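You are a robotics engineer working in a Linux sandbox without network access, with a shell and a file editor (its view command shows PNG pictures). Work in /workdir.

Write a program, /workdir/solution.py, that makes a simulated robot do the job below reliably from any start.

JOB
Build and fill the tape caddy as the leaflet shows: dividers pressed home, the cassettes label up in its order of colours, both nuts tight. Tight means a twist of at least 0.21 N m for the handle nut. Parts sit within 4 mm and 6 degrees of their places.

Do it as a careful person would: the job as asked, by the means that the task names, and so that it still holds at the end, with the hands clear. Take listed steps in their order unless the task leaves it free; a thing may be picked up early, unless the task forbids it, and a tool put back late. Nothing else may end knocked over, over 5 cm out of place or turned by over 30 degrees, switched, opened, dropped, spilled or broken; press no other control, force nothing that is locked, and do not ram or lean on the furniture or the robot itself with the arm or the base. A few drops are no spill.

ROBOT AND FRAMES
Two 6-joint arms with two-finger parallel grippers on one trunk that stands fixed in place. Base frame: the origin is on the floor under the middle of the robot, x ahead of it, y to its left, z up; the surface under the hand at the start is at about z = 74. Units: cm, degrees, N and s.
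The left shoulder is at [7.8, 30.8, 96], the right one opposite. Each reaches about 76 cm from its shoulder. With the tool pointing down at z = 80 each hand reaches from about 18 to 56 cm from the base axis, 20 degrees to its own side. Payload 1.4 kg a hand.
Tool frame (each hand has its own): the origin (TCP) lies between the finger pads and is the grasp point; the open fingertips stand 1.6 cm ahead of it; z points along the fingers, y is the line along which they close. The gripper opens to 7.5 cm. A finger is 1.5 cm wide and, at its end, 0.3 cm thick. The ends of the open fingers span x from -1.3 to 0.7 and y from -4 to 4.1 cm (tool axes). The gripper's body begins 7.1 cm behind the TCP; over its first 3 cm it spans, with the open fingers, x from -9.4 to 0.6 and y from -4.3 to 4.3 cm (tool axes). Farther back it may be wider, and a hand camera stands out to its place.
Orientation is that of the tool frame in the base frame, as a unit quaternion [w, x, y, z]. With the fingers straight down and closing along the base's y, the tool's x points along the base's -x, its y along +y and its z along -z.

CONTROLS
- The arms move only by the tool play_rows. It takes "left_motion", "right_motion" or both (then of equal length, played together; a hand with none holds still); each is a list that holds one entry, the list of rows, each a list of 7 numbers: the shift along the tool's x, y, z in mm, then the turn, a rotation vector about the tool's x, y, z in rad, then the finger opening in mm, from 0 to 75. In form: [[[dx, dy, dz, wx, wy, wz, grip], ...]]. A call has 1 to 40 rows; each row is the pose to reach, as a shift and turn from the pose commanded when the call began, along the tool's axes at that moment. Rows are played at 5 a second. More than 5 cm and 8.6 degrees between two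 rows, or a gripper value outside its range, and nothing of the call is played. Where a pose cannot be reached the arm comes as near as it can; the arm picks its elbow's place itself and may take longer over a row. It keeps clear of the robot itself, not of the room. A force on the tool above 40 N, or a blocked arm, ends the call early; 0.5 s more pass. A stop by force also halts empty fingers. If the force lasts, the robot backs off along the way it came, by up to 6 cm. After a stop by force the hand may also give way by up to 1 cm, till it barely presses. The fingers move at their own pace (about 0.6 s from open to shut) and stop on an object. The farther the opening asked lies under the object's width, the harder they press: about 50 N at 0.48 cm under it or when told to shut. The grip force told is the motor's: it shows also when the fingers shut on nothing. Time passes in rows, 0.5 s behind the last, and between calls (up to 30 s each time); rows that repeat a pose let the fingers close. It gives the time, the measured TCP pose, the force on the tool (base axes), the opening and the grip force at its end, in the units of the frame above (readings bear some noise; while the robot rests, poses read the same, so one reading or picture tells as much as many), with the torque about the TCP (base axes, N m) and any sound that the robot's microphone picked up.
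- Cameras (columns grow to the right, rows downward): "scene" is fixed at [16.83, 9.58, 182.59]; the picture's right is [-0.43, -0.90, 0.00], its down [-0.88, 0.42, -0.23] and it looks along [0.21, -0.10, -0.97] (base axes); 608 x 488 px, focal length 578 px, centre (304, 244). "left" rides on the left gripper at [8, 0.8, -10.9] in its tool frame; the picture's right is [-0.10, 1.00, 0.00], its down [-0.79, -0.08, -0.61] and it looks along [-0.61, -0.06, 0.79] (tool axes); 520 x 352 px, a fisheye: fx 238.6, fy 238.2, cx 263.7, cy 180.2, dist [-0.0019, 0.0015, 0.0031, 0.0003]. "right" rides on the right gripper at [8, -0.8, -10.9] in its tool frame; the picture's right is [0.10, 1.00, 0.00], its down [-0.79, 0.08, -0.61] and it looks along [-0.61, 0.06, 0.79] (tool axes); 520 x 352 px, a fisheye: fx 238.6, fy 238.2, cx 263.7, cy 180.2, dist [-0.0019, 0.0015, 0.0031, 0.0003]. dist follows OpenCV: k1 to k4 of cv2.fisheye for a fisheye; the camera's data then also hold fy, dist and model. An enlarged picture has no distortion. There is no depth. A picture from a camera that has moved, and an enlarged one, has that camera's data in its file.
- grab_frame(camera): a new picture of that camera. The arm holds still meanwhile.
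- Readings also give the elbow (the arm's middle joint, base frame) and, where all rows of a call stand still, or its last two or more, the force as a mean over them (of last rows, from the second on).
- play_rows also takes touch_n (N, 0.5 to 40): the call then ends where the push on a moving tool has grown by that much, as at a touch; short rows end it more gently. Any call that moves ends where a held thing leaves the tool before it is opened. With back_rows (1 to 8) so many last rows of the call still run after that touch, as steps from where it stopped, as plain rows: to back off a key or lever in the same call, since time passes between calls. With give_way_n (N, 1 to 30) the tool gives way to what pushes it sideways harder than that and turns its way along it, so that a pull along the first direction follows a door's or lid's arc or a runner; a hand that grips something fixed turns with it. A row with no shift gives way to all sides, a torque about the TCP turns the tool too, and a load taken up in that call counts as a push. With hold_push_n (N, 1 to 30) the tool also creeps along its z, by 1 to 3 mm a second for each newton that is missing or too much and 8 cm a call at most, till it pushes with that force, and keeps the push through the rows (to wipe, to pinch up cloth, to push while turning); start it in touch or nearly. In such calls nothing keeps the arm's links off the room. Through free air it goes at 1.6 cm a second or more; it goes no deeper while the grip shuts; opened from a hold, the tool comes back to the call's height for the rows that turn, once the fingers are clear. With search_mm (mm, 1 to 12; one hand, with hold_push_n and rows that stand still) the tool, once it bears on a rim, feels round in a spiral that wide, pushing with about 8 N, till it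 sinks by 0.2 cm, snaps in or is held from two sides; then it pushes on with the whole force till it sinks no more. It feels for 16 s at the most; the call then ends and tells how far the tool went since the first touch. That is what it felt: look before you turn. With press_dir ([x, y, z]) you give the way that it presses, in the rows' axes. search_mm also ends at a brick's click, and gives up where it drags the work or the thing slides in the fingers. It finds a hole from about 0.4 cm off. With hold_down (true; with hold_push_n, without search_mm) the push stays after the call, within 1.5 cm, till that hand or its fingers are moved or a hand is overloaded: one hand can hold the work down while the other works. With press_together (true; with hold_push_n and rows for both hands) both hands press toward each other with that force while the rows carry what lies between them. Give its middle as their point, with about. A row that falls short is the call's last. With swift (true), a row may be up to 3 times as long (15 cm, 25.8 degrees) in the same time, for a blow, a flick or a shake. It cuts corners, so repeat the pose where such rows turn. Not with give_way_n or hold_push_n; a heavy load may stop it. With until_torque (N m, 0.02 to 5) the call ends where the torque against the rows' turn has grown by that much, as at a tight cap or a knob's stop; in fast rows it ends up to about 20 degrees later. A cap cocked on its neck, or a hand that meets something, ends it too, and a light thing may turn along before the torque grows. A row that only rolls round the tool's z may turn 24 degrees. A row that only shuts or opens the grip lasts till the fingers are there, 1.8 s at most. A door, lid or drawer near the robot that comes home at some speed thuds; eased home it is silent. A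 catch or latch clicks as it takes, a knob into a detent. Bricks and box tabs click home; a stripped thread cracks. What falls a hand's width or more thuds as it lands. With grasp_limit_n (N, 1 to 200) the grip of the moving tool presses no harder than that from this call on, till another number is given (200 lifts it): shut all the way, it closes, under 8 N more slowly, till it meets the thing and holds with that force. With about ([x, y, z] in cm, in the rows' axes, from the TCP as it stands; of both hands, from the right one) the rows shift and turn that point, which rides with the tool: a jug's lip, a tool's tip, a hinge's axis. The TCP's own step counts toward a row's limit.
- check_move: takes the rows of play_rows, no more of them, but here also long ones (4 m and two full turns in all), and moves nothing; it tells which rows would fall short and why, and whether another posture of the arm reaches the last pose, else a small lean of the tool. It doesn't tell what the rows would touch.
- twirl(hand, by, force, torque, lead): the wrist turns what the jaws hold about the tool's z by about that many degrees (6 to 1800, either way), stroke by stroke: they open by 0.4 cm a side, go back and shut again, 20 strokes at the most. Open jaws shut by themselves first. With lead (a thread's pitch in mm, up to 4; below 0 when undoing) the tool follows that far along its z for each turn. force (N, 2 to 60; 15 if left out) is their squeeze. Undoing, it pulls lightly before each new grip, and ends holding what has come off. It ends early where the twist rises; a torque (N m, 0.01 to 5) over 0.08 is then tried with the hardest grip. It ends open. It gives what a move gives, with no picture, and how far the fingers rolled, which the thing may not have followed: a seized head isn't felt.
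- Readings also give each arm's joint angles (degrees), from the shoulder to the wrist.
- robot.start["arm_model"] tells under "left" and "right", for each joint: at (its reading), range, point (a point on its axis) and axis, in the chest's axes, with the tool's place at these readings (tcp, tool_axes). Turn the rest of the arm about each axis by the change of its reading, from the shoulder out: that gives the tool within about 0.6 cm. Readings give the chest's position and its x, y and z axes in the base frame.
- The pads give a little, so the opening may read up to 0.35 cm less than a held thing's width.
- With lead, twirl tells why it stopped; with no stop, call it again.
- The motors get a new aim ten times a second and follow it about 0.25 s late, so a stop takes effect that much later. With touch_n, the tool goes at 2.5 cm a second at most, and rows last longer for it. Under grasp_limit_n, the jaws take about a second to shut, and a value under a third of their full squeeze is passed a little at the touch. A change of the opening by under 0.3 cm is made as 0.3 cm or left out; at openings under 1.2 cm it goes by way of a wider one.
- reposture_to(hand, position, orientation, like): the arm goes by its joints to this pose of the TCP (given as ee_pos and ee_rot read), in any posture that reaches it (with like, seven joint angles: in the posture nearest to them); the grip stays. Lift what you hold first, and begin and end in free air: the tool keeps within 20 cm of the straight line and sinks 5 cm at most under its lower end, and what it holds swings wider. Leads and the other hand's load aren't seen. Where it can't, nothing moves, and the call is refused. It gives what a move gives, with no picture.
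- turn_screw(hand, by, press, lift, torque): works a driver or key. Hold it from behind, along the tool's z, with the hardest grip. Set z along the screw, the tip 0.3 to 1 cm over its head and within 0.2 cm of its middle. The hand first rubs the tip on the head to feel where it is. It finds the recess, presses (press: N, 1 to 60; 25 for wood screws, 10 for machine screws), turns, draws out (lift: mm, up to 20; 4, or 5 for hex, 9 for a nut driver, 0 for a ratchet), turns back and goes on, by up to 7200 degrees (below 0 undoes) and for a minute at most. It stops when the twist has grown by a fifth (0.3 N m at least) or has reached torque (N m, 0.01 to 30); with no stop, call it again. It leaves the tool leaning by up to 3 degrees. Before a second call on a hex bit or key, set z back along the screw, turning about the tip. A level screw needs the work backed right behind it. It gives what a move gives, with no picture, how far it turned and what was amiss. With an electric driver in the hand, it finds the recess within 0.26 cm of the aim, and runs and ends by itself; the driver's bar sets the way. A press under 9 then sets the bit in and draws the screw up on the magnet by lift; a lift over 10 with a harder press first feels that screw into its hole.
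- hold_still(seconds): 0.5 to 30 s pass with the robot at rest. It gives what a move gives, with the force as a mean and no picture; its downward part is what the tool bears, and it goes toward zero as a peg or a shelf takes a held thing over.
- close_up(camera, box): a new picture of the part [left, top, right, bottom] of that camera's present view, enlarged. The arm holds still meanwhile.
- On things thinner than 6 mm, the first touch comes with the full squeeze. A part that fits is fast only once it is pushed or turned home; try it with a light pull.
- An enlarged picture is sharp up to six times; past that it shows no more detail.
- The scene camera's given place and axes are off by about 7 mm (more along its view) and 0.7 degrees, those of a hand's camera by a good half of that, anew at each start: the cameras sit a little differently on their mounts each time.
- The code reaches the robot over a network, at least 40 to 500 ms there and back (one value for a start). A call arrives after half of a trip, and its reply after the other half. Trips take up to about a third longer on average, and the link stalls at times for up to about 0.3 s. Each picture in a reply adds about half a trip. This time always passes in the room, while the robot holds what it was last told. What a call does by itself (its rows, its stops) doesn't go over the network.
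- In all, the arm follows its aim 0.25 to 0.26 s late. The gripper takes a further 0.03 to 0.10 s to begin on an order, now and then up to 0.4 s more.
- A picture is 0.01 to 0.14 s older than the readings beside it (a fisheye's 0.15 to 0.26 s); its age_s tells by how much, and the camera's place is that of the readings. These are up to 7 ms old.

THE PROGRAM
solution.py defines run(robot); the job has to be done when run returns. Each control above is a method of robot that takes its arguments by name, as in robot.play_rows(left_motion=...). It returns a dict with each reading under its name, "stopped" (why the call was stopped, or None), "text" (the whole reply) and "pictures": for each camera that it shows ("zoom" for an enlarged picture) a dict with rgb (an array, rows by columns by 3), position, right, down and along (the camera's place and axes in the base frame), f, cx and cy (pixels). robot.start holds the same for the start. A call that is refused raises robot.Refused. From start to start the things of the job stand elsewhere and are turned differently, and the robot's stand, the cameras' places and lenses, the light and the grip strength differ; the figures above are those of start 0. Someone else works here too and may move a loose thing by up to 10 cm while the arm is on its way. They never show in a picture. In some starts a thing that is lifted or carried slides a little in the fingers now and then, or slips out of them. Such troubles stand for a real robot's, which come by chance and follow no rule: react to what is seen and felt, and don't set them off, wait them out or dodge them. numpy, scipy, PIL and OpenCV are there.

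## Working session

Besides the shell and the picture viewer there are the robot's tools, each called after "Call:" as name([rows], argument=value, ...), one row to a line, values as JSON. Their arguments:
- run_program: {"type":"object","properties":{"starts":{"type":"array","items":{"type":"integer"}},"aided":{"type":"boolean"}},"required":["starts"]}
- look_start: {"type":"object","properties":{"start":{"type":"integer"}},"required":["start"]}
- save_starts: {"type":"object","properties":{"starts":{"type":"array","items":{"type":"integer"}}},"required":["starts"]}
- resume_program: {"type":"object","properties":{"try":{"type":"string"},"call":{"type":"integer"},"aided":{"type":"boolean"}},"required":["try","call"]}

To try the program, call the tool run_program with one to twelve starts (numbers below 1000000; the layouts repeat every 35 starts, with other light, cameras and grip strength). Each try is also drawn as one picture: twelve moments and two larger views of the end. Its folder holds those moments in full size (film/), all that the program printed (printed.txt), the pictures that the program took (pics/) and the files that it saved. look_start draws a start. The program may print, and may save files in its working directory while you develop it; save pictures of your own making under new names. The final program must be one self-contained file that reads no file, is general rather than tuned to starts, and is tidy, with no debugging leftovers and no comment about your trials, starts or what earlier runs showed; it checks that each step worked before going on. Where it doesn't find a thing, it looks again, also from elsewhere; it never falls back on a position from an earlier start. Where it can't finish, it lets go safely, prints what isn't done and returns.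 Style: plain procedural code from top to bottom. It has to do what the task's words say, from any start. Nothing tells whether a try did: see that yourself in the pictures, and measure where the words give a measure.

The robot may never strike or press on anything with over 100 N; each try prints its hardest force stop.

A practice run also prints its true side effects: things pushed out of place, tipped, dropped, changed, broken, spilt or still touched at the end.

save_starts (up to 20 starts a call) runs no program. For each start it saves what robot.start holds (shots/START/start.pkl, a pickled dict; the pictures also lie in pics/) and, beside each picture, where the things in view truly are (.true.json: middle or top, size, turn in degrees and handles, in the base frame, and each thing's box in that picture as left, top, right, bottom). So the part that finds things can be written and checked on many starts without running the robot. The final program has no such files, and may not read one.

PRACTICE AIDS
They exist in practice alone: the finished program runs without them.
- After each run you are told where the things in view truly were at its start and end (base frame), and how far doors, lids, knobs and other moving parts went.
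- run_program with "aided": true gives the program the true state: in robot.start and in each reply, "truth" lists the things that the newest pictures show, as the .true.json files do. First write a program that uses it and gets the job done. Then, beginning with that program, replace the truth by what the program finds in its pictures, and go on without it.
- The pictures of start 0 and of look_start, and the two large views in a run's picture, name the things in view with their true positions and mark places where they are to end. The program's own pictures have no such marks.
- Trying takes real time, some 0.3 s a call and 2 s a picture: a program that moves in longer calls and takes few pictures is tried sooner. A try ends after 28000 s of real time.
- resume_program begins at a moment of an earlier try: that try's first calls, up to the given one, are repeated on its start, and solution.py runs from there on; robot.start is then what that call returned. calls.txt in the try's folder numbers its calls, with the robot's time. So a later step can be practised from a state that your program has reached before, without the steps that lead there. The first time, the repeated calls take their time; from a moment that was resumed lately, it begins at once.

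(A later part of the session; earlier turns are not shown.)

```bash
cd /workdir && cat src/act.py src/survey.py
```

```text
# ---------------------------------------------------------------- picking up and putting down

SQUEEZE = dict(divider=200, upright=200, handle=200, cassette=20, nut=30, bottle=12, base=30)
STIFFNESS = np.array([4.0, 3.6, 3.6, 0.23, 0.25, 0.2]) / DEG


def feel(hand):
    """What the arm reads now, to be compared with later readings."""
    return np.clip(ARM[hand]["force"][2], -3, 3) / 2, min(lag(hand), 0.4)


def touching(hand, free=(0.0, 0.0), more=0.0):
    """Whether the arm bears on something, by a force beyond what the joints' friction shows in free air."""
    pushed = ARM[hand]["force"][2] > free[0] + max(3.5, 3 * np.median(ARM[hand]["unrest"])) + more
    return lag(hand) > free[1] + (0.05 if pushed else 0.9) or ARM[hand]["leaning"]


def levers(hand, q, point):
    """The joints' torques, in N m, for each newton along x, y and z at a point given in the tool frame."""
    T, points, axes = forward(hand, q)
    return np.cross(axes, (apply(T, point) - points) / 100)


def bent(hand):
    """How far the load bends the arm upward, which its motors don't read."""
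    lever = levers(hand, ARM[hand]["joints"], 0 * UP)[:, 2]
    return 100 * lever @ (VALUE[hand + " sag"] * lever) * max(ARM[hand]["force"][2] - 1.5, 0)


def push(hand, rest, point, force):
    """Command the soft joints beyond a posture so that a point of the tool pushes straight down with a force."""
    low, high = ARM[hand]["range"].T + np.array([[0.02], [-0.02]])
    T = forward(hand, np.clip(rest - force * levers(hand, rest, point)[:, 2] / STIFFNESS, low, high))[0]
    return play(hand, line(ARM[hand]["command"], T, 0.4, 2 * DEG) + [T])


def relax(hand):
    """Take the command back to where the arm is, till it hardly presses."""
    for _ in range(4):
        T = forward(hand, ARM[hand]["joints"])[0]
        if np.linalg.norm(ARM[hand]["force"]) < 4 and np.abs(offset(T, ARM[hand]["command"])[3:]).max() < DEG:
            break
        play(hand, line(ARM[hand]["command"], T, 0.5) + [T])


def settle(hand, goal, points, tolerance):
    """Correct the tool's pose till points that ride with it are this near to their places."""
    for _ in range(7):
        miss = np.linalg.norm((apply(where(hand), points) - apply(goal, points)) * [1, 1, 0.3], axis=1).max()
        if miss < tolerance or np.linalg.norm(ARM[hand]["force"]) > 14 or np.linalg.norm(trail(hand)) > 1.4:
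            break
        nudge(hand, goal, gain=1.0 if miss > 0.3 else 0.75)
        tolerance *= 1.12
    log("settled", _, miss, ARM[hand]["force"])


def sink(hand, depth, step=0.5, aim=None):
    """Move the command straight down, whatever the tool meets, and sideways halfway to over the pose aimed at."""
    T, command = where(hand), ARM[hand]["command"]
    over = T if aim is None else moved(T, 0.5 * offset(T, up(T[2, 3] - aim[2, 3]) @ aim))
    goal = command @ inv(reading_for(hand, T)) @ reading_for(hand, up(-depth) @ over)
    return play(hand, line(command, goal, step) + [goal])


def workable(hand, T, path, name, opening):
    """Whether the arm can follow a path without the gripper or the arm touching other things."""
    there = np.array(path) @ T
    q, room = solve(hand, there)
    balls = [place_balls(there, hand_balls(hand, round(opening, 1))), arm_balls(hand, q)[..., :5, :]]
    return room.min() > 0.3 and clearance(np.concatenate(balls, -2), obstacles([name])).min() > 0.03


def hover_height(hand, T, least):
    """The lowest height over a tool pose at which the hand is in free air, or the freest within reach."""
    heights = least + np.arange(0, 7, 0.75)
    room = solve(hand, up(heights) @ T)[1]
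    gap = clearance(place_balls(up(heights) @ T, carried_balls(hand)), obstacles(), 1.5)
    return heights[np.argmax(np.where(np.minimum.accumulate(room) > 0.5, gap, -9))]


def forget(name):
    """A thing isn't where it was thought to be: from now on its place is unknown."""
    log("LOST", name)
    LAST_SEEN[name] = THING[name].get("fell from", where(name))[:3, 3] * [1, 1, 0] + TABLE * UP
    if PARENT[name] in HANDS:
        ARM[PARENT[name]].update(held=None, grip=75.0)
    PARENT[name] = None
    ROOM["moved"].add(name)
    del THING[name]


def in_place(name):
    """Ask the scene camera whether the base or the rack still stands where it did, and note it if not."""
    if look("scene", [name], border=40)[name] is False or not THING[name].get("in sight"):
        log("SHIFTED", name)
        ROOM["moved"].add(name)
    return name not in ROOM["moved"]


def check_things(camera, names, **options):
    """Look, and forget the parts that are gone. Tells whether all things are still where they were."""
    gone = [name for name, verdict in look(camera, names, ends=True, **options).items()
            if verdict is False and PARENT[name] in (None, "rack")]
    shifted = [name for name in FIXTURES if any(name in (n, PARENT[n]) for n in gone) and not in_place(name)]
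    lost = [name for name in gone if name not in FIXTURES and PARENT[name] not in shifted
            and (name in names or PARENT[name] is None)]
    for name in lost:
        forget(name)
    return not (lost or shifted)


def check_table():
    """Whether all that is loose on the table still is where it was."""
    loose = [name for name in THING if PARENT[name] is None and name != "leaflet"]
    for name in loose:
        loosen(name, slack(name, 0.02, 0.1))
    return check_things("scene", loose)


def approach(hand, goal, also):
    """Go to a posture, but stop short of it to see whether anything was moved meanwhile."""
    return reach(hand, goal, also, 12) and check_table() and reach(hand, goal, also)


def check_hold(name):
    """Look how a part lies in the fingers now. Tells whether it is still there."""
    if not holding(name):
        forget(name)
        return False
    loosen(name, slack(name, 0.04, 0.5))
    look(PARENT[name], [name], ends=True)
    return True


def close_in(name, hand, G, opening):
    """Bring the tool down to the pose G in a thing's frame, checking on the way that the thing is still there.
    Tells whether it got there."""
    a = ARM[hand]
    a["grip"] = 10 * opening
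    tips = np.array([(0, s * a["grip"] / 20, 1.5) for s in (-1, 1)])
    for short in (12, 0):
        T = where(name) @ G
        height = hover_height(hand, T, 2.0)
        if not reach(hand, solve_exactly(hand, up(height) @ T), [solve_exactly(hand, T)], short):
            return False
        loosen(name, slack(name, 0.03, 0.3))
        if short and not check_table() or not check_things(hand, [name], neighbours=True, border=120 if short else 30):
            return False
        if np.abs(offset(T, where(name) @ G) / [1, 1, 1, 0.2, 0.2, 0.2]).max() > 1.2:
            return False
        if not workable(hand, where(name) @ G, PICK_PATH, name, a["grip"] / 10):
            log("not workable")
            return False
    settle(hand, up(height) @ where(name) @ G, tips, 0.2)
    for level in np.linspace(height, 0, int(height / 1.3) + 2)[1:]:
        nudge(hand, up(level) @ where(name) @ G)
        if touching(hand, more=3):
            log("BLOCKED on pick", level, lag(hand), a["force"])
            rise(hand, height)
            return False
    look(hand, [name])
    settle(hand, where(name) @ G, tips, 0.13)
    return True


def grip(name, hand, G, width, opening):
    """Shut the fingers on a thing. Tells whether they hold it."""
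    if not close_in(name, hand, G, opening):
        return False
    set_grip(hand, 0, grasp_limit_n=SQUEEZE[kind_of(name)])
    log("gripped", name, ARM[hand]["gap"], width)
    if width - 0.4 < ARM[hand]["gap"] < width + 0.25:
        return True
    set_grip(hand, opening)
    loosen(name, slack(name, 0.4, 6))
    rise(hand, hover_height(hand, where(hand), 2.0))
    return False


def pick(name, hand, start, G, width):
    """Grip a part and lift it. Tells whether that worked."""
    kind = THING[name]["kind"]
    turn_block(name, pose((inv(where(name)) @ start)[:3, :3], 0 * UP) if kind in ROUND else np.eye(4))
    if not grip(name, hand, G, width, opening_for(kind, width)):
        return False
    take_hold(name, hand, width)
    rise(hand, HOVER[kind] + 0.5 if kind == "cassette" or over_base(where(name)) else 3.5)
    return check_hold(name)


def take_hold(name, hand, width):
    """Tell the filter that the fingers have shut on a part, which lies flat and centred between them."""
    attach(name, hand)
    ARM[hand]["held"], THING[name]["width"] = name, width
    T = VALUE[name]
    A = adjoint(inv(T))
    loosen(name, A @ variances([0.03, 0.3, 0.03], [3, 0.6, 3]) @ A.T)
    axis = T[:3, np.argmax(np.abs(T[1, :3]))]
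    T = pose(rot(np.cross(axis * np.sign(axis[1]), [0, 1, 0])), 0 * UP) @ T
    observe(hand, name, shift([0, -T[1, 3], 0]) @ T, A @ variances([5, 0.04, 5], [0.4, 30, 0.4]) @ A.T)
    THING[name]["gripped"] = VALUE[name]


def let_go(name, parent, rest, noise):
    """Open the fingers; the part then rests at about this pose in its new parent's frame. Lifts the hand clear."""
    hand = PARENT[name]
    relax(hand)
    attach(name, parent)
    loosen(name, variances(0.1, 1.5))
    observe(parent, name, rest, noise)
    ARM[hand]["held"] = None
    set_grip(hand, opening_for(THING[name]["kind"], THING[name]["width"]))
    rise(hand, hover_height(hand, where(hand), 3.0) + 0.5)


def put(name, goal):
    """Set a held part down on the table. Tells whether that worked."""
    hand = PARENT[name]
    T = goal @ inv(VALUE[name])
    height = hover_height(hand, T, 2.5)
    there = approach(hand, solve_exactly(hand, up(height) @ T), [solve_exactly(hand, T)])
    if not check_hold(name) or not there:
        return False
    T, opening = goal @ inv(VALUE[name]), opening_for(kind_of(name), THING[name]["width"])
    lift = next((h for h in (0, 0.3, 0.6, 0.9) if workable(hand, up(h) @ T, PICK_PATH, name, opening)), None)
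    if lift is None:
        log("not workable")
        return False
    nudge(hand, up(lift + 0.55) @ T, 1.0)
    settle(hand, up(lift + 0.55) @ T, apply(VALUE[name], part_balls(kind_of(name))[::5, :3]), 0.25)
    free = feel(hand)
    for _ in range(7 + int(lift / 0.22)):
        sink(hand, 0.22, 0.15)
        log("put", where(name)[2, 3] - goal[2, 3], lag(hand), ARM[hand]["force"])
        if touching(hand, free) or where(name)[2, 3] < goal[2, 3] - 0.12:
            break
    let_go(name, None, goal, level_cov(goal, 5, 30))
    return check_things(hand, [name], border=30)


# ---------------------------------------------------------------- the survey

DIVIDERS = ["divider %d" % k for k in range(1, 7)]
UPRIGHTS, NUTS = ["upright 1", "upright 2"], ["nut 1", "nut 2"]
LOOSE = ["leaflet", "base", "rack", "handle", "bottle"] + UPRIGHTS + DIVIDERS + NUTS


def find_missing(camera, names, by_shape=False):
    """Look for those of the things whose place is unknown."""
    if any(name not in THING for name in names):
        pic, failed = snapshot(camera), set()
        for name in names if map_table(pic) else []:
            if name not in THING and name.split()[0] not in failed and not find_in(pic, name, by_shape):
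                failed.add(name.split()[0])
        keep(pic, list(THING))


def step_aside(hand):
    """Swing an arm to where it hides least of the table from the scene camera."""
    x, y = np.meshgrid(np.arange(27, 70, 3.0), np.arange(-50, 52, 3.0))
    P = np.column_stack([x.ravel(), y.ravel(), np.full(x.size, TABLE + 1)])
    eye, now = where("scene camera")[:3, 3], ARM[hand]["joints"]
    q = np.radians(RANDOM.uniform([-125, -35, 85, 60, 90, 0], [-20, 15, 130, 80, 90, 0], (60, 6)))
    swing_out = PARK + np.multiply.outer(np.linspace(0.1, 1, 10), q - PARK)
    q = q[(posture_gap(hand, swing_out, obstacles()).min(0) > 2.5) & (tool_at(hand, q)[:, 2, 2] < -0.8)]
    cost = travel(now, q) / 3000
    for k, posture in enumerate(q):
        ARM[hand]["joints"] = posture
        cost[k] += np.mean(cast(eye, unit(P - eye), arm_solids(hand))[1] >= 0)
    ARM[hand]["joints"] = now
    return any(go(hand, posture) for posture in q[np.argsort(cost)[:3]])


def nearer_hand(point):
    return HANDS[int(point[1] < 0)]


def unlike(sights):
    """A cost for lines of sight that are near earlier ones."""
    return lambda sight: sum(3 * np.exp(-np.sum((sight - earlier) ** 2, 1) / 0.3) for earlier in sights)


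def sight_line(hand, point):
    return unit(point - where(hand + " camera")[:3, 3])


def view_from_above(hand, point, sights):
    patch = point + np.array([(x, y, 0) for x in (-7, 0, 7) for y in (-7, 0, 7)])
    there = take_view(hand, patch, (26, 36), liking=unlike(sights), hidden=list(THING), slopes=(40, 88))
    sights.append(sight_line(hand, point))
    return there


def confirm(name, camera):
    """Look at a part that was just found from another side too, and drop the find if it doesn't hold."""
    sights = [sight_line(camera, where(name)[:3, 3])]
    for hand in sorted(HANDS, key=lambda hand: hand != nearer_hand(where(name)[:3, 3])):
        if not ARM[hand]["held"] and take_view(hand, corners_of(name), (20, 32), liking=unlike(sights), hidden=[name]):
            verdict = look(hand, [name], border=40, ends=True)[name]
            log("confirm", name, verdict)
            if verdict is False:
                del THING[name]
            elif name in COLOURS and np.linalg.norm(relative("rack", name)[0][:3, 3] - RACK_SLOTS, axis=1).min() < 0.8:
                attach(name, "rack")
            if verdict is not None:
                break


def search(names):
    """Look for things with every camera, from more and more places; for a lost part, first where it was last
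    seen. Tells whether all were found."""
    before, near, sights = ROOM["unsure"], LAST_SEEN.get(names[0]), []
    ROOM["unsure"] = max(before, 11.0)
    spots = [np.array([x, y, TABLE]) for x in (58, 34) for y in (0, 25, -25, 45, -45)]
    if near is None:
        spots = [None] + spots[:3] + [None] + spots[3:] + [None] + spots[::-1]
    else:
        spots.sort(key=lambda spot: np.linalg.norm(spot - near))
        spots = [near, near, None] * 2 + spots + [near] * 3
    for k, spot in enumerate(spots):
        if all(name in THING for name in names):
            break
        if spot is None:
            camera = "scene"
            for hand in HANDS * (k > 2):
                step_aside(hand)
        else:
            camera = nearer_hand(spot) if k % 2 == 0 or abs(spot[1]) > 15 else other(nearer_hand(spot))
            camera = other(camera) if ARM[camera]["held"] else camera
            if not view_from_above(camera, spot, sights if spot is near else []):
                continue
        missing, by_shape = [name for name in names if name not in THING], k > 4 and k % 3 != 1
        find_missing(camera, missing, by_shape)
        for name in missing:
            if name in THING and (by_shape or near is not None):
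                confirm(name, camera)
    ROOM["unsure"] = before
    return all(name in THING for name in names)


def relocate(name):
    """Find the base or the rack, with all that rides on it, wherever it was pushed to."""
    old, extra, sights, ROOM["unsure"] = VALUE[name], slack(name, 2.0, 8), [], 17.0
    steps = [(shift([x, y, 0]), a * DEG) for x in range(-8, 9, 4) for y in range(-8, 9, 4) for a in (-20, 0, 20)]
    for k, camera in enumerate(("scene", "scene") + HANDS * 2):
        for hand in HANDS * (k == 1):
            step_aside(hand)
        if camera in HANDS and not view_from_above(camera, old[:3, 3] * [1, 1, 0] + TABLE * UP, sights):
            continue
        pic, fits = snapshot(camera, corners_of(name), 200 if camera in HANDS else 65), []
        for step, angle in steps:
            VALUE[name] = step @ about(old[:3, 3], angle) @ old
            fits.append((fit_thing(pic, name, extra), VALUE[name]))
        marks = [fit["share"] * min(fit["count"] / 60, 1) for fit, _ in fits]
        log("RELOCATE", name, camera, np.sort(marks)[::-1][:12])
        if max(marks) > 0.62:
            fit, VALUE[name] = fits[np.argmax(marks)]
            loosen(name, extra)
            believe(fit)
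            keep(pic, [name])
            ROOM["unsure"] = 0.0
            ROOM["moved"].discard(name)
            THING[name]["in sight"] = camera == "scene"
            return
        VALUE[name] = old
    raise LookupError("the %s is nowhere to be seen" % name)


def calibrate(hand):
    """Learn an arm's true geometry by looking at the base from several sides."""
    pics, sights, good = [], [], 0
    for _ in range(9):
        if good == 5 or not take_view(hand, corners_of("base"), (32, 42) if good < 2 else (24, 36),
                                      liking=unlike(sights), hidden=["base"]):
            continue
        sights.append(sight_line(hand, where("base")[:3, 3]))
        pics.append(snapshot(hand))
        fit = fit_thing(pics[-1], "base")
        if fit["share"] < 0.6:
            wider = [fit_thing(pics[-1], "base", variances(cm, 2 * cm)) for cm in (1.0, 2.5)]
            fit = max(fit, *wider, key=lambda f: f["share"])
        log("calibrate", hand, fit["share"], fit["count"], fit["surprise"], fit["change"] * [1, 1, 1, 57, 57, 57])
        if fit["share"] > 0.5:
            believe(fit)
            good += 1
        keep(pics[-1], ["base"])
    return bool(pics) and calibrate_mount(hand, pics) and good >= 3


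def read_colours(pic, spots, hidden):
    """The colours at seven groups of points, each colour once, or None if the picture leaves doubt."""
    P = apply(inv(where(pic["camera"] + " camera")), spots)
    uv, dist = project(pic, P), np.linalg.norm(P, axis=-1)
    depth = cast(0 * UP, unit(P).reshape(-1, 3), surroundings(pic, [hidden]))[0].reshape(dist.shape)
    seen, tone = in_view(pic, uv, 3) & (depth > dist - 0.5), pick_pixels(tones(pic), uv)
    if seen.sum(1).min() < 3:
        return None
    distance = np.array([[np.median(np.linalg.norm((t[s] - TONE[c][0]) / TONE[c][1] * [1, 1, 0.5], axis=1))
                          for c in COLOURS] for t, s in zip(tone, seen)])
    order = linear_sum_assignment(distance)[1]
    log("colours", hidden, [COLOURS[k] for k in order], distance[range(7), order], np.sort(distance)[:, 1])
    sure = (distance.argmin(1) == order).all() and distance[range(7), order].max() < 2.5
    return [COLOURS[k] for k in order] if sure else None


def colours_on(name, spots):
    """Read a row of colours on a thing, with the scene camera or else from nearer."""
    for camera in ("scene", "left", "right", "left", "right", "left"):
        flat = apply(where(name), spots.reshape(-1, 3))
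        if camera in HANDS and not take_view(camera, flat[::5], (22, 42), hidden=[name],
                                             slopes=(20, 60) if name == "leaflet" else (55, 88)):
            continue
        pic = snapshot(camera, flat, 25)
        verdict = track(pic, name)
        found = verdict and read_colours(pic, apply(where(name), spots), name)
        keep(pic, [name])
        if found:
            return found
        if verdict is False:
            with suppress(LookupError):
                relocate(name)
    return None


def survey():
    """Find all things, calibrate both arms and read the colours. Gives the leaflet's order, or None."""
    ROOM.update(lens=LINK["robot"].start["pictures"]["scene"], unsure=11.0)
    map_table(adopt(ROOM["lens"], "scene"))
    for hand in HANDS:
        step_aside(hand)
    find_missing("scene", LOOSE)
    outline = ROOM["outline"]
    if not search(["base"]) or not all(calibrate(hand) or calibrate(hand) for hand in HANDS):
        return None
    ROOM["outline"] = outline  # What the hand cameras added before their calibration is too rough to keep.
    if not search(["leaflet"]):
        return None
    search(LOOSE)
    patch = np.array([(x, side * y, 0) for x in (-0.3, 0, 0.3) for y in (3.8, 4.3, 4.8) for side in (-1, 1)])
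    drawn = np.array([[x, 0, 0] + patch for x in SEATS_AT["cassette"]])
    order = colours_on("leaflet", PANEL + 0.518 * drawn[..., [2, 0, 1]] * [1, -1, 1])
    racked = "rack" in THING and colours_on("rack", np.array([slot + 3.45 * UP + patch for slot in RACK_SLOTS]))
    for colour, slot in zip(racked or (), RACK_SLOTS):
        add_thing(colour, shift(slot), variances([0.1, 0.15, 0.03], [0.1, 1.0, 0.7]), "rack")
        THING[colour]["oriented"], THING["rack"]["shape"] = 0.7, THING["rack"]["shape"][:1]
    ROOM["unsure"] = 0.0
    return order if racked else None
```

```bash
cd /workdir && cat fb.py fb1.py fb2.py; cat src/devjob.py src/devrun.py src/exp17.py
```

```text
"""offline benchmark of the search for parts that slipped out, on the pictures of earlier tries"""
from dev import *
import dev, re, glob
def calls_of(run):
    names=[l.split()[3] if len(l.split())>3 else '' for l in open(f'runs/{run}/calls.txt') if l[0].isdigit()]
    idx=[i+1 for i,n in enumerate(names) if n in('grab_frame','close_up')]
    files=sorted((f for f in glob.glob(f'runs/{run}/pics/*.png') if not os.path.basename(f).startswith('000_')),key=lambda f:int(os.path.basename(f).split('_')[0]))
    return dict(zip(idx,files)) if len(idx)==len(files) else None
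def cases():
    out=[]
    for run in sorted(os.listdir('runs')):
        if run[:3]<'034' or not os.path.exists(f'runs/{run}/rec.pkl'): continue
        L=[(int(l[1:].split()[0]),l.split('] ',1)[1]) for l in open(f'runs/{run}/log.txt') if re.match(r'\[\d+ \d+s',l)]
        if L[0][0]>20: continue
        pics=calls_of(run)
        if pics is None: continue
        states=sorted(int(f[-8:-4]) for f in glob.glob(f'runs/{run}/state*.pkl'))
        held=None
        for k,(c,t) in enumerate(L):
            if t.startswith('gripped '): held=' '.join(t.split()[1:-2])
            if t.startswith(('put ','FITTED','DONE')): held=None
            if t.startswith('LOST ') and t[5:].strip()==held:
                name=held; held=None
                end=next((c2 for c2,t2 in L[k+1:] if t2.startswith(('PLAN '+name,'confirm %s True'%name,'FAILED'))),L[-1][0])
                st=max(s for s in states if s<=c)
                if any(t2.startswith(('RELOCATE base','DRAG')) for c2,t2 in L if st<c2<end): st=min(s for s in states if s>=c)
                out.append(dict(run=run,name=name,call=c,state=st,pics={n:f for n,f in pics.items() if c<n<=end}))
    return out
def prepare(case,call):
    restore(f"runs/{case['run']}/state{case['state']:04d}.pkl"); name=case['name']
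    rec=pickle.load(open(f"runs/{case['run']}/rec.pkl",'rb'))
    for n in THING:
        if n!='rack': THING[n]['shape']=part_shape(kind_of(n),n)
    last=[r for r in rec if r[0]<=case['call'] and r[8]>0.9 and r[0]>case['call']-12] ; hand=[r for r in rec if r[0]<=case["call"] and r[3]=='grip'][-1][1]; drop=[r for r in rec if r[0]<=case["call"] and r[1]==hand][-1]
    LAST_SEEN[name]=drop[5][:3,3]*[1,1,0]+TABLE*UP
    THING.pop(name,None); PARENT[name]=None
    for h in HANDS:
        ARM[h]['held']=None
        r=[r for r in rec if r[0]<=call and r[1]==h]
        if r: note_joints(h,inverse(h,r[-1][5])[0]); ARM[h]['gap']=r[-1][8]
def camera_of(pic):
    return min(('scene',)+HANDS,key=lambda c:np.linalg.norm(where(c+' camera')[:3,3]-pic['position']))
def emulate(full,zooms):
    def snap(camera,points=None,border=8):
        if points is None: return full
        h,w=full['rgb'].shape[:2]; P=apply(inv(where(camera+' camera')),points); uv=project(full,P[P[:,2]>1])
        low,high=np.clip(uv.min(0)-border,0,[w,h]),np.clip(uv.max(0)+border,0,[w,h])
        middle,half=(low+high)/2,np.maximum((high-low)/2,w/13)
        if not((high-low).min()>4 and half.max()<(150 if camera in HANDS else 280)): return dict(full)
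        for z in zooms:
            if in_view(z,project(z,P),8).all() and np.ptp(project(z,P),axis=0).max()>60: return dict(z)
        b=np.clip(np.r_[middle-half,middle+half],0,[w,h,w,h])
        d=rays(full,np.array([[b[0],middle[1]],[b[2],middle[1]],[middle[0],b[1]],[middle[0],b[3]]])); xy=d[:,:2]/np.maximum(d[:,2:],0.2)
        lo,hi=xy.min(0),xy.max(0); f=w/(hi-lo).max(); size=np.maximum(((hi-lo)*f).astype(int),16)
        z={k:v for k,v in full.items() if k in('position','right','down','along','camera')}
        z.update(f=f,cx=-lo[0]*f,cy=-lo[1]*f,rgb=np.zeros((size[1],size[0],3),np.uint8))
        z['rgb']=cv2.remap(full['rgb'],project(full,rays(z,pixel_grid(z,1))).astype(np.float32),None,cv2.INTER_CUBIC,borderMode=cv2.BORDER_REPLICATE)
        return z
    return snap
def views(case):
    """(call, full picture, its zooms)"""
    P={n:load_pic(f) for n,f in case['pics'].items()}
    for n,f in case['pics'].items():
        if 'zoom' not in f:
            cam=f.split('_')[-1][:-4]
            yield n,cam,P[n],[dict(p,camera=cam) for m,p in P.items() if m>n and 'zoom' in case['pics'][m] and np.allclose(p['position'],P[n]['position'],atol=0.05) and all('zoom' in case['pics'].get(k,'') for k in range(n+1,m))]
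if __name__=='__main__':
    C=cases(); pickle.dump(C,open('v/cases.pkl','wb'))
    for i,c in enumerate(C): print(i,c['run'],c['name'],c['call'],c['state'],sum('zoom' not in f for f in c['pics'].values()))
from fb import *
tag=sys.argv[1]; part=int(sys.argv[2]); only=[int(a) for a in sys.argv[3:]]
C=pickle.load(open('v/cases.pkl','rb')); out={}
VERB=os.environ.get('V')
if not VERB: dev.log=lambda *w:None
for i,c in enumerate(C):
    if (only and i not in only) or (part<2 and i%2!=part): continue
    for k,(n,cam,pic,zooms) in enumerate(views(c)):
        if k>=7: break
        prepare(c,n); full=adopt(pic,cam); dev.snapshot=emulate(full,zooms)
        dev.RANDOM.bit_generator.state=np.random.default_rng(int(os.environ.get('SEED',0))).bit_generator.state
        t=time.time()
        if VERB: print('--',i,n,cam)
        if 'rough' in dev.__dict__: dev.rough(full)
        ok=find_in(full,c['name']); t=time.time()-t
        im=None
        if ok:
            z=dev.snapshot(cam,corners_of(c['name']),25); im=draw(z,[c['name']],step=12.0)
            uv=project(z,apply(inv(where(cam+' camera')),corners_of(c['name']))); m=(uv.min(0)+uv.max(0))/2; h=int(np.ptp(uv,axis=0).max()*0.8)+5
            im=cv2.resize(cv2.getRectSubPix(im,(2*h,2*h),tuple(map(float,np.clip(m,0,np.array(im.shape[1::-1])-1)))),(200,200),interpolation=cv2.INTER_AREA)
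            cv2.putText(im,'%d/%d %s'%(i,n,cam),(2,12),0,0.45,(255,0,255),1)
        out[i,n]=(cam,where(c['name']) if ok else None,im,t)
pickle.dump(out,open(f'v/fb_{tag}_{part}.pkl','wb'))
from fb import *
tag=sys.argv[1]; C=pickle.load(open('v/cases.pkl','rb')); R={}
for f in glob.glob(f'v/fb_{tag}_?.pkl'): R.update(pickle.load(open(f,'rb')))
REF=pickle.load(open('v/fb_ref.pkl','rb')) if os.path.exists('v/fb_ref.pkl') else {}
def dist(kind,A,B):
    from scipy.spatial import cKDTree
    P=part_balls(kind)[:,:3]
    if kind in ROUND: P=np.array([[0,0,z] for z in (-1,1)])*max(SIZE[kind][2]/2,1.4)
    else: P=np.array(np.meshgrid([-1,1],[-1,1],[-1,1])).reshape(3,-1).T*np.array(SIZE[kind])/2
    return cKDTree(apply(A,P)).query(apply(B,P))[0].max()
tot=dict(good=0,near=0,bad=0,none=0)
for i,c in enumerate(C):
    keys=sorted(k for k in R if k[0]==i)
    if not keys: continue
    s=''
    for k in keys:
        cam,T,im,t=R[k]
        if T is None: s+=' %d%s:-'%(k[1],cam[0]); tot['none']+=1
        elif i in REF: d=dist(kind_of(c['name']),T,REF[i]); s+=' %d%s:%.1f'%(k[1],cam[0],d); tot['good' if d<0.6 else 'near' if d<1.5 else 'bad']+=1
        else: s+=' %d%s:%s'%(k[1],cam[0],T[:3,3].round(1))
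    print(i,c['name'],s)
print(tot,'time %.1f'%np.mean([v[3] for v in R.values()]))
sheet([R[k][2] for k in sorted(R) if R[k][2] is not None],'v/m.jpg',9)

def rest_of_job():
    undone = DIVIDERS + UPRIGHTS + list(COLOURS) + ["handle"] + NUTS + ["bottle"]
    for names,seats,height in steps_for(ROOM['order']):
        done=[n for n in names if PARENT.get(n)=='base' and n in THING and not (n in NUTS and VALUE[n][2,3]>14.95)]
        seats=[x for x in seats if not any(abs(VALUE[n][0,3]-x)<1 for n in done)]
        todo=[n for n in names if n not in done]
        if todo and PARENT.get('handle')!='base': draw_base()
        if todo: make_room([name for name in undone if name not in names], height)
        if EARLY: break
        left=do_step(todo,seats)
        undone = [name for name in undone if name in left or name not in names]
        if left: log('LEFT',left); print('LEFT',left); break
    clear_hands()
    checkpoint('end')
def run(robot):
    dev_begin(robot)
    try:
        if RESUME: restore(RESUME); take_in(robot.start) if 'left_ee_pos' in robot.start else 0
        else:
            start_filter(robot.start); ROOM['order']=survey()
            log('ORDER',ROOM['order'],'missing',[n for n in LOOSE if n not in THING]); checkpoint()
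        if ROOM['order']: rest_of_job()
    except Exception: log('CRASH',traceback.format_exc()); print('CRASH'); checkpoint('crash')
RESUME=None
EARLY=False


import sys,pickle,time,os,traceback
np.set_printoptions(precision=2,suppress=True,linewidth=200)
DEV=dict(n=0,calls=0,t0=time.time(),clock=0,file=None,rec=[])
def log(*w):
    print('[%d %.0fs %.0f]'%(DEV['calls'],DEV['clock'],time.process_time()),*[('%.3g'%x if isinstance(x,float) else x) for x in w],file=DEV['file'],flush=True)
def bgr(pic,scale=1): return cv2.resize(np.ascontiguousarray(pic['rgb'][...,::-1]),None,fx=scale,fy=scale,interpolation=cv2.INTER_CUBIC if scale>=1 else cv2.INTER_AREA)
def dots(im,uv,scale=1,col=(0,0,255),r=14):
    for u in uv: cv2.circle(im,(int(((u[0]+.5)*scale-.5)*16),int(((u[1]+.5)*scale-.5)*16)),r,col,-1,cv2.LINE_AA,4)
    return im
def draw(pic,names=None,scale=1,im=None,col=(0,0,255),step=9.0):
    if im is None: im=bgr(pic,scale)
    for n in names or THING:
        T=relative(pic['camera']+' camera',n)[0]
        m=edge_samples(pic,T,THING[n]['shape'],surroundings(pic,[n]),step)
        dots(im,project(pic,apply(T,m['X'])),scale,col)
    return im
def keep(pic,names,tag=''):
    im=draw(pic,names) if names else bgr(pic); cv2.putText(im,'%d %s %s'%(DEV['calls'],pic['camera'],tag),(4,16),0,0.55,(255,0,255),2)
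    cv2.imwrite('o%04d.jpg'%DEV['calls'],im,[1,80])
STATE=lambda:(VALUE,BLOCK,PARENT,THING,FILTER,ARM,ROOM,LAST_SEEN)
def dump(pic,names):
    if DEV.get('dump') and len(names)>1: pickle.dump((STATE(),pic,names),open('look%04d.pkl'%DEV['calls'],'wb'))
def checkpoint(tag=''):
    pickle.dump(DEV['rec'],open('rec.pkl','wb'))
    pickle.dump(STATE(),open('state%04d.pkl'%DEV['calls'],'wb')); log('checkpoint',tag)
def restore(path):
    for d,s in zip(STATE(),pickle.load(open(path,'rb'))): d.clear(); d.update(s)
    DEV['calls']=int(path[-8:-4])
class Spy:
    def __init__(s,robot): s.r=robot; s.start=robot.start; s.Refused=robot.Refused
    def __getattr__(s,name):
        f=getattr(s.r,name)
        def call(**kw):
            r=f(**kw); DEV['calls']+=1; DEV['clock']=r.get('clock',DEV['clock'])
            if 'truth' in r: DEV['truth']=r['truth']
            odd={k:v for k,v in r.items() if not k.startswith(('left_','right_','chest','head pan')) and 'joints allow' not in k and 'cx and cy' not in k and not k.startswith('stopped in') and k not in('clock','pictures','text','truth','taken','stops so far') and v is not None}
            if name=='play_rows':
                h='left' if 'left_motion' in kw else 'right'; row=np.array(kw[h+'_motion'][0][-1]); C=moved(ARM[h]['command'],np.r_[row[:3]/10,row[3:6]])
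                DEV['rec'].append((DEV['calls'],h,sys._getframe(2).f_code.co_name,sys._getframe(3).f_code.co_name,C,read_pose(r,h),r.get(h+'_mean force',r[h+'_force']),r[h+'_wrist_torque'],r[h+'_finger_gap']))
            if odd: log(name,'ODD',odd)
            return r
        return call
def dev_begin(robot):
    DEV['file']=open('log.txt','w'); LINK['robot']=Spy(robot)

RESUME='/workdir/runs/036_start41/state0337.pkl'
_rest=rest_of_job
def rest_of_job():
    ROOM['order']=ROOM['order']
    log('FOUND',search(['divider 4']))
    done=[n for n in DIVIDERS if PARENT.get(n)=='base']
    do_step([n for n in DIVIDERS if n not in done][:0]+['divider 4','divider 3'],[x for x in SEATS_AT['divider'] if not any(abs(VALUE[n][0,3]-x)<1 for n in done)])
```

```bash
cd /workdir && cat src/move.py
```

```text
# ---------------------------------------------------------------- moving without touching

ROOM = {"clock": 0.0, "snaps": 0, "unsure": 0.0, "moved": set(), "outline": np.zeros((0, 2))}
LINK = {}


def other(hand):
    return HANDS[hand == "left"]


def blocks_of(name):
    return [(where(name) @ T, half) for T, half in THING[name]["blocks"]]


def obstacles(without=()):
    """Boxes to keep off: the robot's stand, the walls at the table's ends and all things not in a hand."""
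    ends = ROOM["outline"][:, 1].min(initial=-55), ROOM["outline"][:, 1].max(initial=58)
    boxes = [(shift([4, 0, 85]), np.array([13.0, 50.0, 8.0]))]
    boxes += [(shift([6, y, 96]), np.full(3, 9.0)) for y in (-30, 30)]
    boxes += [(shift([40, y + 21 * np.sign(y), 100]), np.array([70.0, 20.0, 70.0])) for y in ends]
    if "leaflet" not in THING:
        boxes.append((shift([80, 0, TABLE]), np.array([20.0, 50.0, 28.0])))
    return boxes + [b for name in THING if name not in without and PARENT[name] not in HANDS for b in blocks_of(name)]


def place_balls(T, balls):
    points = balls[:, :3] @ np.swapaxes(T[..., :3, :3], -1, -2) + T[..., None, :3, 3]
    return np.concatenate([points, np.broadcast_to(balls[:, 3:], points.shape[:-1] + (1,))], -1)


def box_gap(points, T, half):
    d = np.abs((points - T[:3, 3]) @ T[:3, :3]) - half
    return np.linalg.norm(np.maximum(d, 0), axis=-1) + np.minimum(d.max(-1), 0)


def clearance(balls, boxes, limit=3.0):
    """The least distance, up to limit, from balls (..., n, 4) to the table and the boxes."""
    flat = balls.reshape(-1, 4)
    x, y, low, wide = flat[:, 0], flat[:, 1], flat[:, 2] - flat[:, 3] - limit, flat[:, 3] + limit
    gap = np.minimum(low + limit - TABLE, limit)
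    if len(flat):
        left, right = (flat[:, :2] - wide[:, None]).min(0), (flat[:, :2] + wide[:, None]).max(0)
        for T, half in boxes:
            reach, c = np.abs(T[:3, :3]) @ half, T[:3, 3]
            if (c[:2] + reach[:2] > left).all() and (c[:2] - reach[:2] < right).all():
                near = np.flatnonzero((low < c[2] + reach[2]) & (np.abs(y - c[1]) < reach[1] + wide))
                near = near[np.abs(x[near] - c[0]) < reach[0] + wide[near]]
                gap[near] = np.minimum(gap[near], box_gap(flat[near, :3], T, half) - flat[near, 3])
    return gap.reshape(balls.shape[:-1]).min(-1)


def tool_at(hand, q):
    return foot_error(hand) @ forward(hand, q + VALUE[hand + " zero"])[0]


def carried_balls(hand):
    balls = hand_balls(hand, round(max(ARM[hand]["gap"], ARM[hand]["grip"] / 10), 1))
    held = ARM[hand]["held"]
    return balls if held is None else np.vstack([balls, place_balls(VALUE[held], part_balls(THING[held]["kind"]))])


def bulk(hand, q):
    """A whole arm as a few big balls, to keep the two arms apart."""
    side = 0.85 if hand == "left" else -0.85
    tool = [(0, 0, 0, 3.0), (-2, 3, -4, 4.0), (-2, -3, -4, 4.0), (-7, 3, -7, 4.0), (-7, -3, -7, 4.0),
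            (-4.4, 0, -12, 4.5), (3, side, -12, 2.5), (8.6, side, -11.8, 2.5)]
    held = ARM[hand]["held"]
    if held is not None:
        tool += [(*p[:3], 1.0) for p in place_balls(VALUE[held], part_balls(THING[held]["kind"]))[::5]]
    return np.concatenate([place_balls(tool_at(hand, q), np.array(tool)), arm_balls(hand, q)], -2)


def arms_gap(mine, theirs):
    d = np.linalg.norm(mine[..., :, None, :3] - theirs[:, :3], axis=-1) - mine[..., :, None, 3] - theirs[:, 3]
    return d.min((-1, -2))


def posture_gaps(hand, q, boxes):
    """Three clearances of an arm with what it carries: from the boxes, from the other arm, and from the space in
    which a thing could stand while its place is unknown."""
    balls = np.concatenate([place_balls(tool_at(hand, q), carried_balls(hand)), arm_balls(hand, q)[..., :-3, :]], -2)
    theirs = bulk(other(hand), np.array([ARM[other(hand)]["joints"], *ARM[other(hand)]["claims"]])).reshape(-1, 4)
    unsure = [(shift([60, 0, TABLE]), np.array([40.0, 80.0, ROOM["unsure"]]))] if ROOM["unsure"] else []
    return np.stack([clearance(balls, boxes), arms_gap(bulk(hand, q), theirs) - 2.5, clearance(balls, unsure)], -1)


def posture_gap(hand, q, boxes):
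    return posture_gaps(hand, q, boxes).min(-1)


def travel(a, b):
    """About how far the gripper moves between two postures, in cm."""
    return np.linalg.norm((b - a) * [50, 50, 38, 25, 22, 12], axis=-1)


def between(a, b, step):
    n = int(travel(a, b) / step) + 1
    return a + np.outer(np.arange(1, n + 1) / n, b - a)


def higher(hand, q, height):
    """A posture higher up, its tool leaning further if the wrist's range asks for it."""
    T = tool_at(hand, q)
    out = unit((T[:3, 3] - ARM[hand]["foot"]) * [1, 1, 0])
    for lean in np.arange(0, 50, 8) * DEG:
        found, room = solve(hand, pose(rot(lean * np.cross(out, UP)) @ T[:3, :3], T[:3, 3] + height * UP))
        if room > 1:
            return found
    return q + np.array([0, -height / 50, 0, 0, 0, 0])


def roomier(hand, q, boxes):
    """A posture near q from which the way up is freer."""
    steps = np.vstack([0 * UP, RANDOM.normal([0, 0, 0.5], 1.3, (40, 3))])
    near, room = solve(hand, shift(steps) @ tool_at(hand, q))
    gaps = posture_gap(hand, q + np.multiply.outer([0.15, 0.3, 0.5, 0.75, 1], near - q), boxes)
    usable = (room > 0.5) & (gaps.min(0) > gaps[0, 0] - 0.03)
    overhead = posture_gap(hand, solve(hand, up(np.array([[2.0], [5.0], [9.0]])) @ tool_at(hand, near))[0], boxes)
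    worth = np.minimum(gaps[-1], overhead.min(0)) - 0.05 * np.linalg.norm(steps, axis=1)
    return near[np.argmax(np.where(usable, worth, -99))]


def awkward(hand, q):
    """Whether postures are near to where the arm flips: the wrist over the arm's foot, or the elbow straight."""
    heading = np.stack([np.cos(q[..., 0]), ARM[hand]["side"] * np.sin(q[..., 0])], -1)
    out = (arm_balls(hand, q)[..., 0, :2] - ARM[hand]["foot"][:2]) * heading
    return (out.sum(-1) < 7) | (q[..., 2] < ARM[hand]["bend"] + 3 * DEG)


def find_route(hand, goal):
    """Corner postures of a clear way to the goal posture, or None. The margin may shrink near both ends."""
    start, boxes = ARM[hand]["joints"], obstacles()
    ends = posture_gaps(hand, np.array([start, goal]), boxes)[:, None] - 0.15
    low, high = ARM[hand]["range"].T + np.array([[0.05], [-0.05]])

    def clear(corners, margin):
        for step in (6.0, 1.0 if margin > 1 else 0.5):
            q = np.vstack([between(a, b, step) for a, b in zip(corners, corners[1:])])
            gone = travel(np.array([start, goal])[:, None], q)[..., None]
            need = np.maximum(ends + 0.12 * gone, np.minimum(ends + 0.28 * margin * gone, 0)).min(0)
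            flips = awkward(hand, q) & (gone[0, :, 0] > 8)
            if flips.any() or (posture_gaps(hand, q, boxes) < np.minimum(need, margin)).any():
                return False
        return True

    for margin, sidestep in ((2.5, False), (1.2, False), (1.2, True), (0.6, False), (0.6, True), (0.25, True)):
        first, last = [roomier(hand, q, boxes) if sidestep else q for q in (start, goal)]
        lifts = [[higher(hand, q, height) for height in (0, 4, 9, 15, 22)] for q in (first, last)]
        middles = sorted(([a, b] for a in lifts[0] for b in lifts[1]),
                         key=lambda ab: travel(first, ab[0]) + travel(*ab) + travel(ab[1], last))
        for _ in range(100):
            a, b = (lift[RANDOM.integers(5)] for lift in lifts)
            via = (a + b) / 2 + RANDOM.normal([0, -0.2, 0, 0, 0, 0], [0.25, 0.2, 0.3, 0.4, 0.4, 0.4])
            middles.append([a, np.clip(via, low, high), b])
        for middle in middles:
            if clear([start, first, *middle, last, goal], margin):
                return [start, first, *middle, last, goal]
    return None


def take_in(reply):
    for hand in HANDS:
        note_joints(hand, inverse(hand, read_pose(reply, hand))[0])
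        ARM[hand]["gap"] = reply[hand + "_finger_gap"]
        ARM[hand]["force"] = np.array(reply.get(hand + "_mean force", reply[hand + "_force"]))
        ARM[hand]["leaning"] = any(hand in key and "leant" in key for key in reply)
        held = ARM[hand]["held"]
        if held and ARM[hand]["gap"] < THING[held]["width"] - 0.5:
            THING[held].setdefault("fell from", where(held))
    ROOM["clock"] = reply["clock"]
    ROOM["snaps"] += "snap" in str(reply.get("heard"))
    return reply


def holding(name):
    return name in THING and PARENT[name] in HANDS and "fell from" not in THING[name]


def cut_short(reply):
    return bool(reply["stopped"]) or any("reach" in key for key in reply)


def allowed(hand, T):
    """Poses as they are, or else turned and shifted till the joints stay within their ranges."""
    low, high = ARM[hand]["range"].T + np.array([[0.5], [-0.5]]) * DEG
    low[2] = ARM[hand]["bend"] + 5 * DEG
    T = np.array(T)
    for keep_place in (True, True, False):
        q = inverse(hand, T)[0]
        beyond, within = ((q < low) | (q > high)).any(-1), forward(hand, np.clip(q, low, high))[0]
        T = np.where(beyond[..., None, None], pose(within[..., :3, :3], T[..., :3, 3]) if keep_place else within, T)
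    return T


def anchor(hand, T):
    """Set the robot's own command to a known pose: rows count from it, and a call cut short leaves it unknown."""
    x, y, z, w = Rotation.from_matrix(T[:3, :3]).as_quat().tolist()
    ARM[hand].update(command=T, adrift=False)
    try:
        take_in(LINK["robot"].reposture_to(hand=hand, position=T[:3, 3].tolist(), orientation=[w, x, y, z],
                                           like=np.insert(np.degrees(inverse(hand, T)[0]), 2, 0).tolist()))
    except LINK["robot"].Refused:
        log("ADRIFT", hand)
        ARM[hand]["adrift"] = True


def play(hand, poses, **options):
    """Play commanded poses as rows, in as many calls as it takes. Gives the last reply."""
    a, poses = ARM[hand], list(allowed(hand, poses))
    poses = [T for A, B in zip([a["command"]] + poses, poses) for T in line(A, B, 4.8, 8.2 * DEG)]
    while True:
        rows = []
        for T in poses[:40]:
            d = offset(a["command"], T)
            if np.linalg.norm(d[3:]) > 2.6:
                break
            rows.append([float(x) for x in (*(10 * d[:3]), *d[3:], a["grip"])])
        reply = take_in(LINK["robot"].play_rows(**{hand + "_motion": [rows]}, **options))
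        a["command"], poses = poses[len(rows) - 1], poses[len(rows):]
        if cut_short(reply):
            anchor(hand, allowed(hand, read_pose(reply, hand)))
            anchor(other(hand), ARM[other(hand)]["command"])
        if cut_short(reply) or not poses:
            return reply


def rows_through(hand, postures, step):
    """Commanded poses along a fine chain of postures: at most step cm apart, and closer at both ends."""
    T = np.concatenate([ARM[hand]["command"][None], forward(hand, postures)[0]])
    d = inv(T[:-1]) @ T[1:]
    turn = np.arccos(np.clip((np.trace(d[:, :3, :3], axis1=1, axis2=2) - 1) / 2, -1, 1))
    length = np.r_[0, np.cumsum(np.maximum(np.linalg.norm(d[:, :3, 3], axis=1) / step, turn / (6.5 * DEG)))]
    marks, at = [], 0.0
    while at < length[-1]:
        at += min(1.0, 0.3 + 0.6 * at, 0.25 + 0.4 * (length[-1] - at))
        marks.append(min(np.searchsorted(length, at), len(T) - 1))
    return list(T[marks]) + [T[-1]]


def trail(hand):
    """Where the tool stands as against its command."""
    return (forward(hand, ARM[hand]["joints"])[0] - ARM[hand]["command"])[:3, 3]


def go(hand, goal, short=0):
    """Move to a posture round whatever is in the way, or to so many cm short of it. Tells whether it got there."""
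    a, corners = ARM[hand], find_route(hand, goal)
    if corners is None or a["held"] and not holding(a["held"]):
        log("NO ROUTE", hand)
        return False
    corners = [q for q, before in zip(corners[1:], corners) if travel(q, before) > 0.3][:-1] + [goal]
    chain = np.vstack([between(p, q, 0.25) for p, q in zip([inverse(hand, a["command"])[0]] + corners, corners)])
    chain = chain[:max(len(chain) - 4 * short, 0)]
    if len(chain) and cut_short(play(hand, rows_through(hand, chain, 3.0 if a["held"] else 4.2))):
        return False
    if a["adrift"] or np.linalg.norm(trail(hand)) > 0.9:
        log("ANCHOR", hand, trail(hand), a["force"])
        anchor(hand, a["command"])
    a["unrest"] = a["unrest"][-30:] + [abs(a["force"][2])]
    return True


def line(A, B, step, turn=4 * DEG):
    d = offset(A, B)
    n = int(max(np.linalg.norm(d[:3]) / step, np.linalg.norm(d[3:]) / turn)) + 1
    return [moved(A, d * k / n) for k in range(1, n + 1)]


def reading_for(hand, T):
    return forward(hand, solve_exactly(hand, T))[0]


def set_grip(hand, cm, **options):
    ARM[hand]["grip"] = float(np.clip(10 * cm, 0, 75))
    return play(hand, [ARM[hand]["command"]] * 3, **options)


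PARK = np.radians([-35, -16, 114, 74, 90, 0])


def park(hand):
    return travel(ARM[hand]["joints"], PARK) < 2 or go(hand, PARK)


def reach(hand, goal, also=(), short=0):
    """Go to a posture. The other arm first makes way if it is near that one or those that are to follow."""
    theirs = bulk(other(hand), ARM[other(hand)]["joints"])
    if arms_gap(bulk(hand, np.array([goal, *also])), theirs).min() < 5:
        park(other(hand))
    return go(hand, goal, short) or park(other(hand)) and go(hand, goal, short)


def nudge(hand, T, step=0.6, gain=1.0):
    """Move the true tool straight to T, keeping the lead that the command has over the arm."""
    goal = moved(ARM[hand]["command"], gain * offset(where(hand), T))
    return play(hand, line(ARM[hand]["command"], goal, step) + [goal])


def follow(hand, poses):
    """Move the true tool through the poses, keeping the lead that the command has in each joint."""
    lead = inverse(hand, ARM[hand]["command"])[0] - ARM[hand]["joints"]
    poses = forward(hand, np.array([solve_exactly(hand, T) for T in poses]) + lead)[0]
    return play(hand, [*poses, poses[-1]])


def lag(hand):
    """How far the tool stands above its command; it grows with what the tool presses on."""
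    return trail(hand)[2]


def rise(hand, height):
    """Lift the tool straight up, as far as the arm allows."""
    T = where(hand)
    heights = np.linspace(0, height, 12)
    room = solve(hand, shift(np.outer(heights, UP)) @ T)[1]
    top = heights[max(np.argmax(np.r_[room[1:], -1] < 0.5), 1)]
    start = ARM[hand]["command"]
    low, high = (reading_for(hand, shift(h * UP) @ T) for h in (min(top, 1.0), top))
    return play(hand, line(start, low, 0.5) + line(low, high, 1.2) + [high])
```

```bash
cd /workdir && grep -n "ASIDE" runs/041_start115/log.txt | head; grep -c "ASIDE \[" runs/04*/log.txt runs/039*/log.txt runs/038*/log.txt | grep -v ":0"; grep -h -B3 -A3 "ASIDE \[" runs/04*/log.txt | cut -c1-170 | head -80
```

```text
420:[268 370s 71] ASIDE PLAN divider 4 []
422:[268 370s 72] ASIDE PLAN divider 4 [('left', 1.4, [28.5, -7.5, 75.9])]
1335:[892 1292s 121] ASIDE [-0.    0.72]
runs/040_start106/log.txt:1
runs/040_start84/log.txt:2
runs/041_start115/log.txt:1
runs/039_start74/log.txt:1
[942 1372s 131] sink -0.0558 [-1.1  0.9  0.3] [ 0.16 -0.33 10.67 -0.08  0.02 -0.08]
[943 1373s 131] sink 0.0242 [-0.3  0.7  0.7] [ 0.1   1.29  8.96  0.27 -0.12 -0.03]
[944 1374s 131] sink 0.185 [-1.1  0.5  0.9] [0.86 2.74 8.02 0.63 0.12 0.06]
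[944 1374s 131] ASIDE [0.09 0.27]
[944 1374s 131] BLOCKED green 0.802
[946 1375s 131] track left green share 0.855 117 surprise 0.883 [-0.   -0.01  0.    0.06  0.07 -0.11] 
[947 1375s 131] track left base share 0.716 74 surprise 0.838 [ 0.04  0.03  0.06  0.1  -0.12  0.02] 
--
[1251 1697s 199] track left orange share 0.818 121 surprise 324 [ 0.   -0.63  1.36  0.27 -0.61 -0.11] WIDE
[1251 1697s 199] holes orange 1 0.793 [0.17] True False 1.4
[1251 1697s 199] settled 0 0.73 [ 2.  -1.1 13.8]
[1251 1697s 199] ASIDE [-0.14 -0.68]
[1251 1697s 199] BLOCKED orange 4.15
[1253 1699s 199] track left orange share 0.791 110 surprise 148 [ 0.01  0.04  0.71  0.05 -0.1  -0.01] WIDE
[1253 1699s 199] holes orange 1 0.753 [0.17] True False 1.4
[1253 1699s 199] settled 0 0.842 [ 3.9  0.1 19.2]
[1253 1699s 199] ASIDE [-0.16 -0.7 ]
[1253 1699s 199] BLOCKED orange 4.08
[1255 1701s 199] track left orange share 0.854 103 surprise 73.6 [ 0.02 -0.06  0.43  1.2   0.39  0.22] WIDE
[1255 1701s 199] holes orange 1 0.753 [0.17] True False 1.4
--
[886 1282s 121] sink 0.12 [-2.7  0.   4.2] [ -1.08  -0.78 133.73  -0.67   0.2   -0.35]
[887 1284s 121] push 5 0.189 [-4.3 -3.   6.4] None
[888 1287s 121] push 10 3.63 [ 0.8  0.8 -0.2] None
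[892 1292s 121] ASIDE [-0.    0.72]
[892 1292s 121] BLOCKED upright 2 9.99
[894 1295s 121] track right upright 2 share 1 38 surprise 1.38 [ 0.   -0.02  0.04 -0.17 -0.09 -0.06] 
[895 1295s 121] track right base share 0.474 38 surprise 1.35 [-0.01  0.03 -0.06 -0.04  0.09 -0.02] 
```

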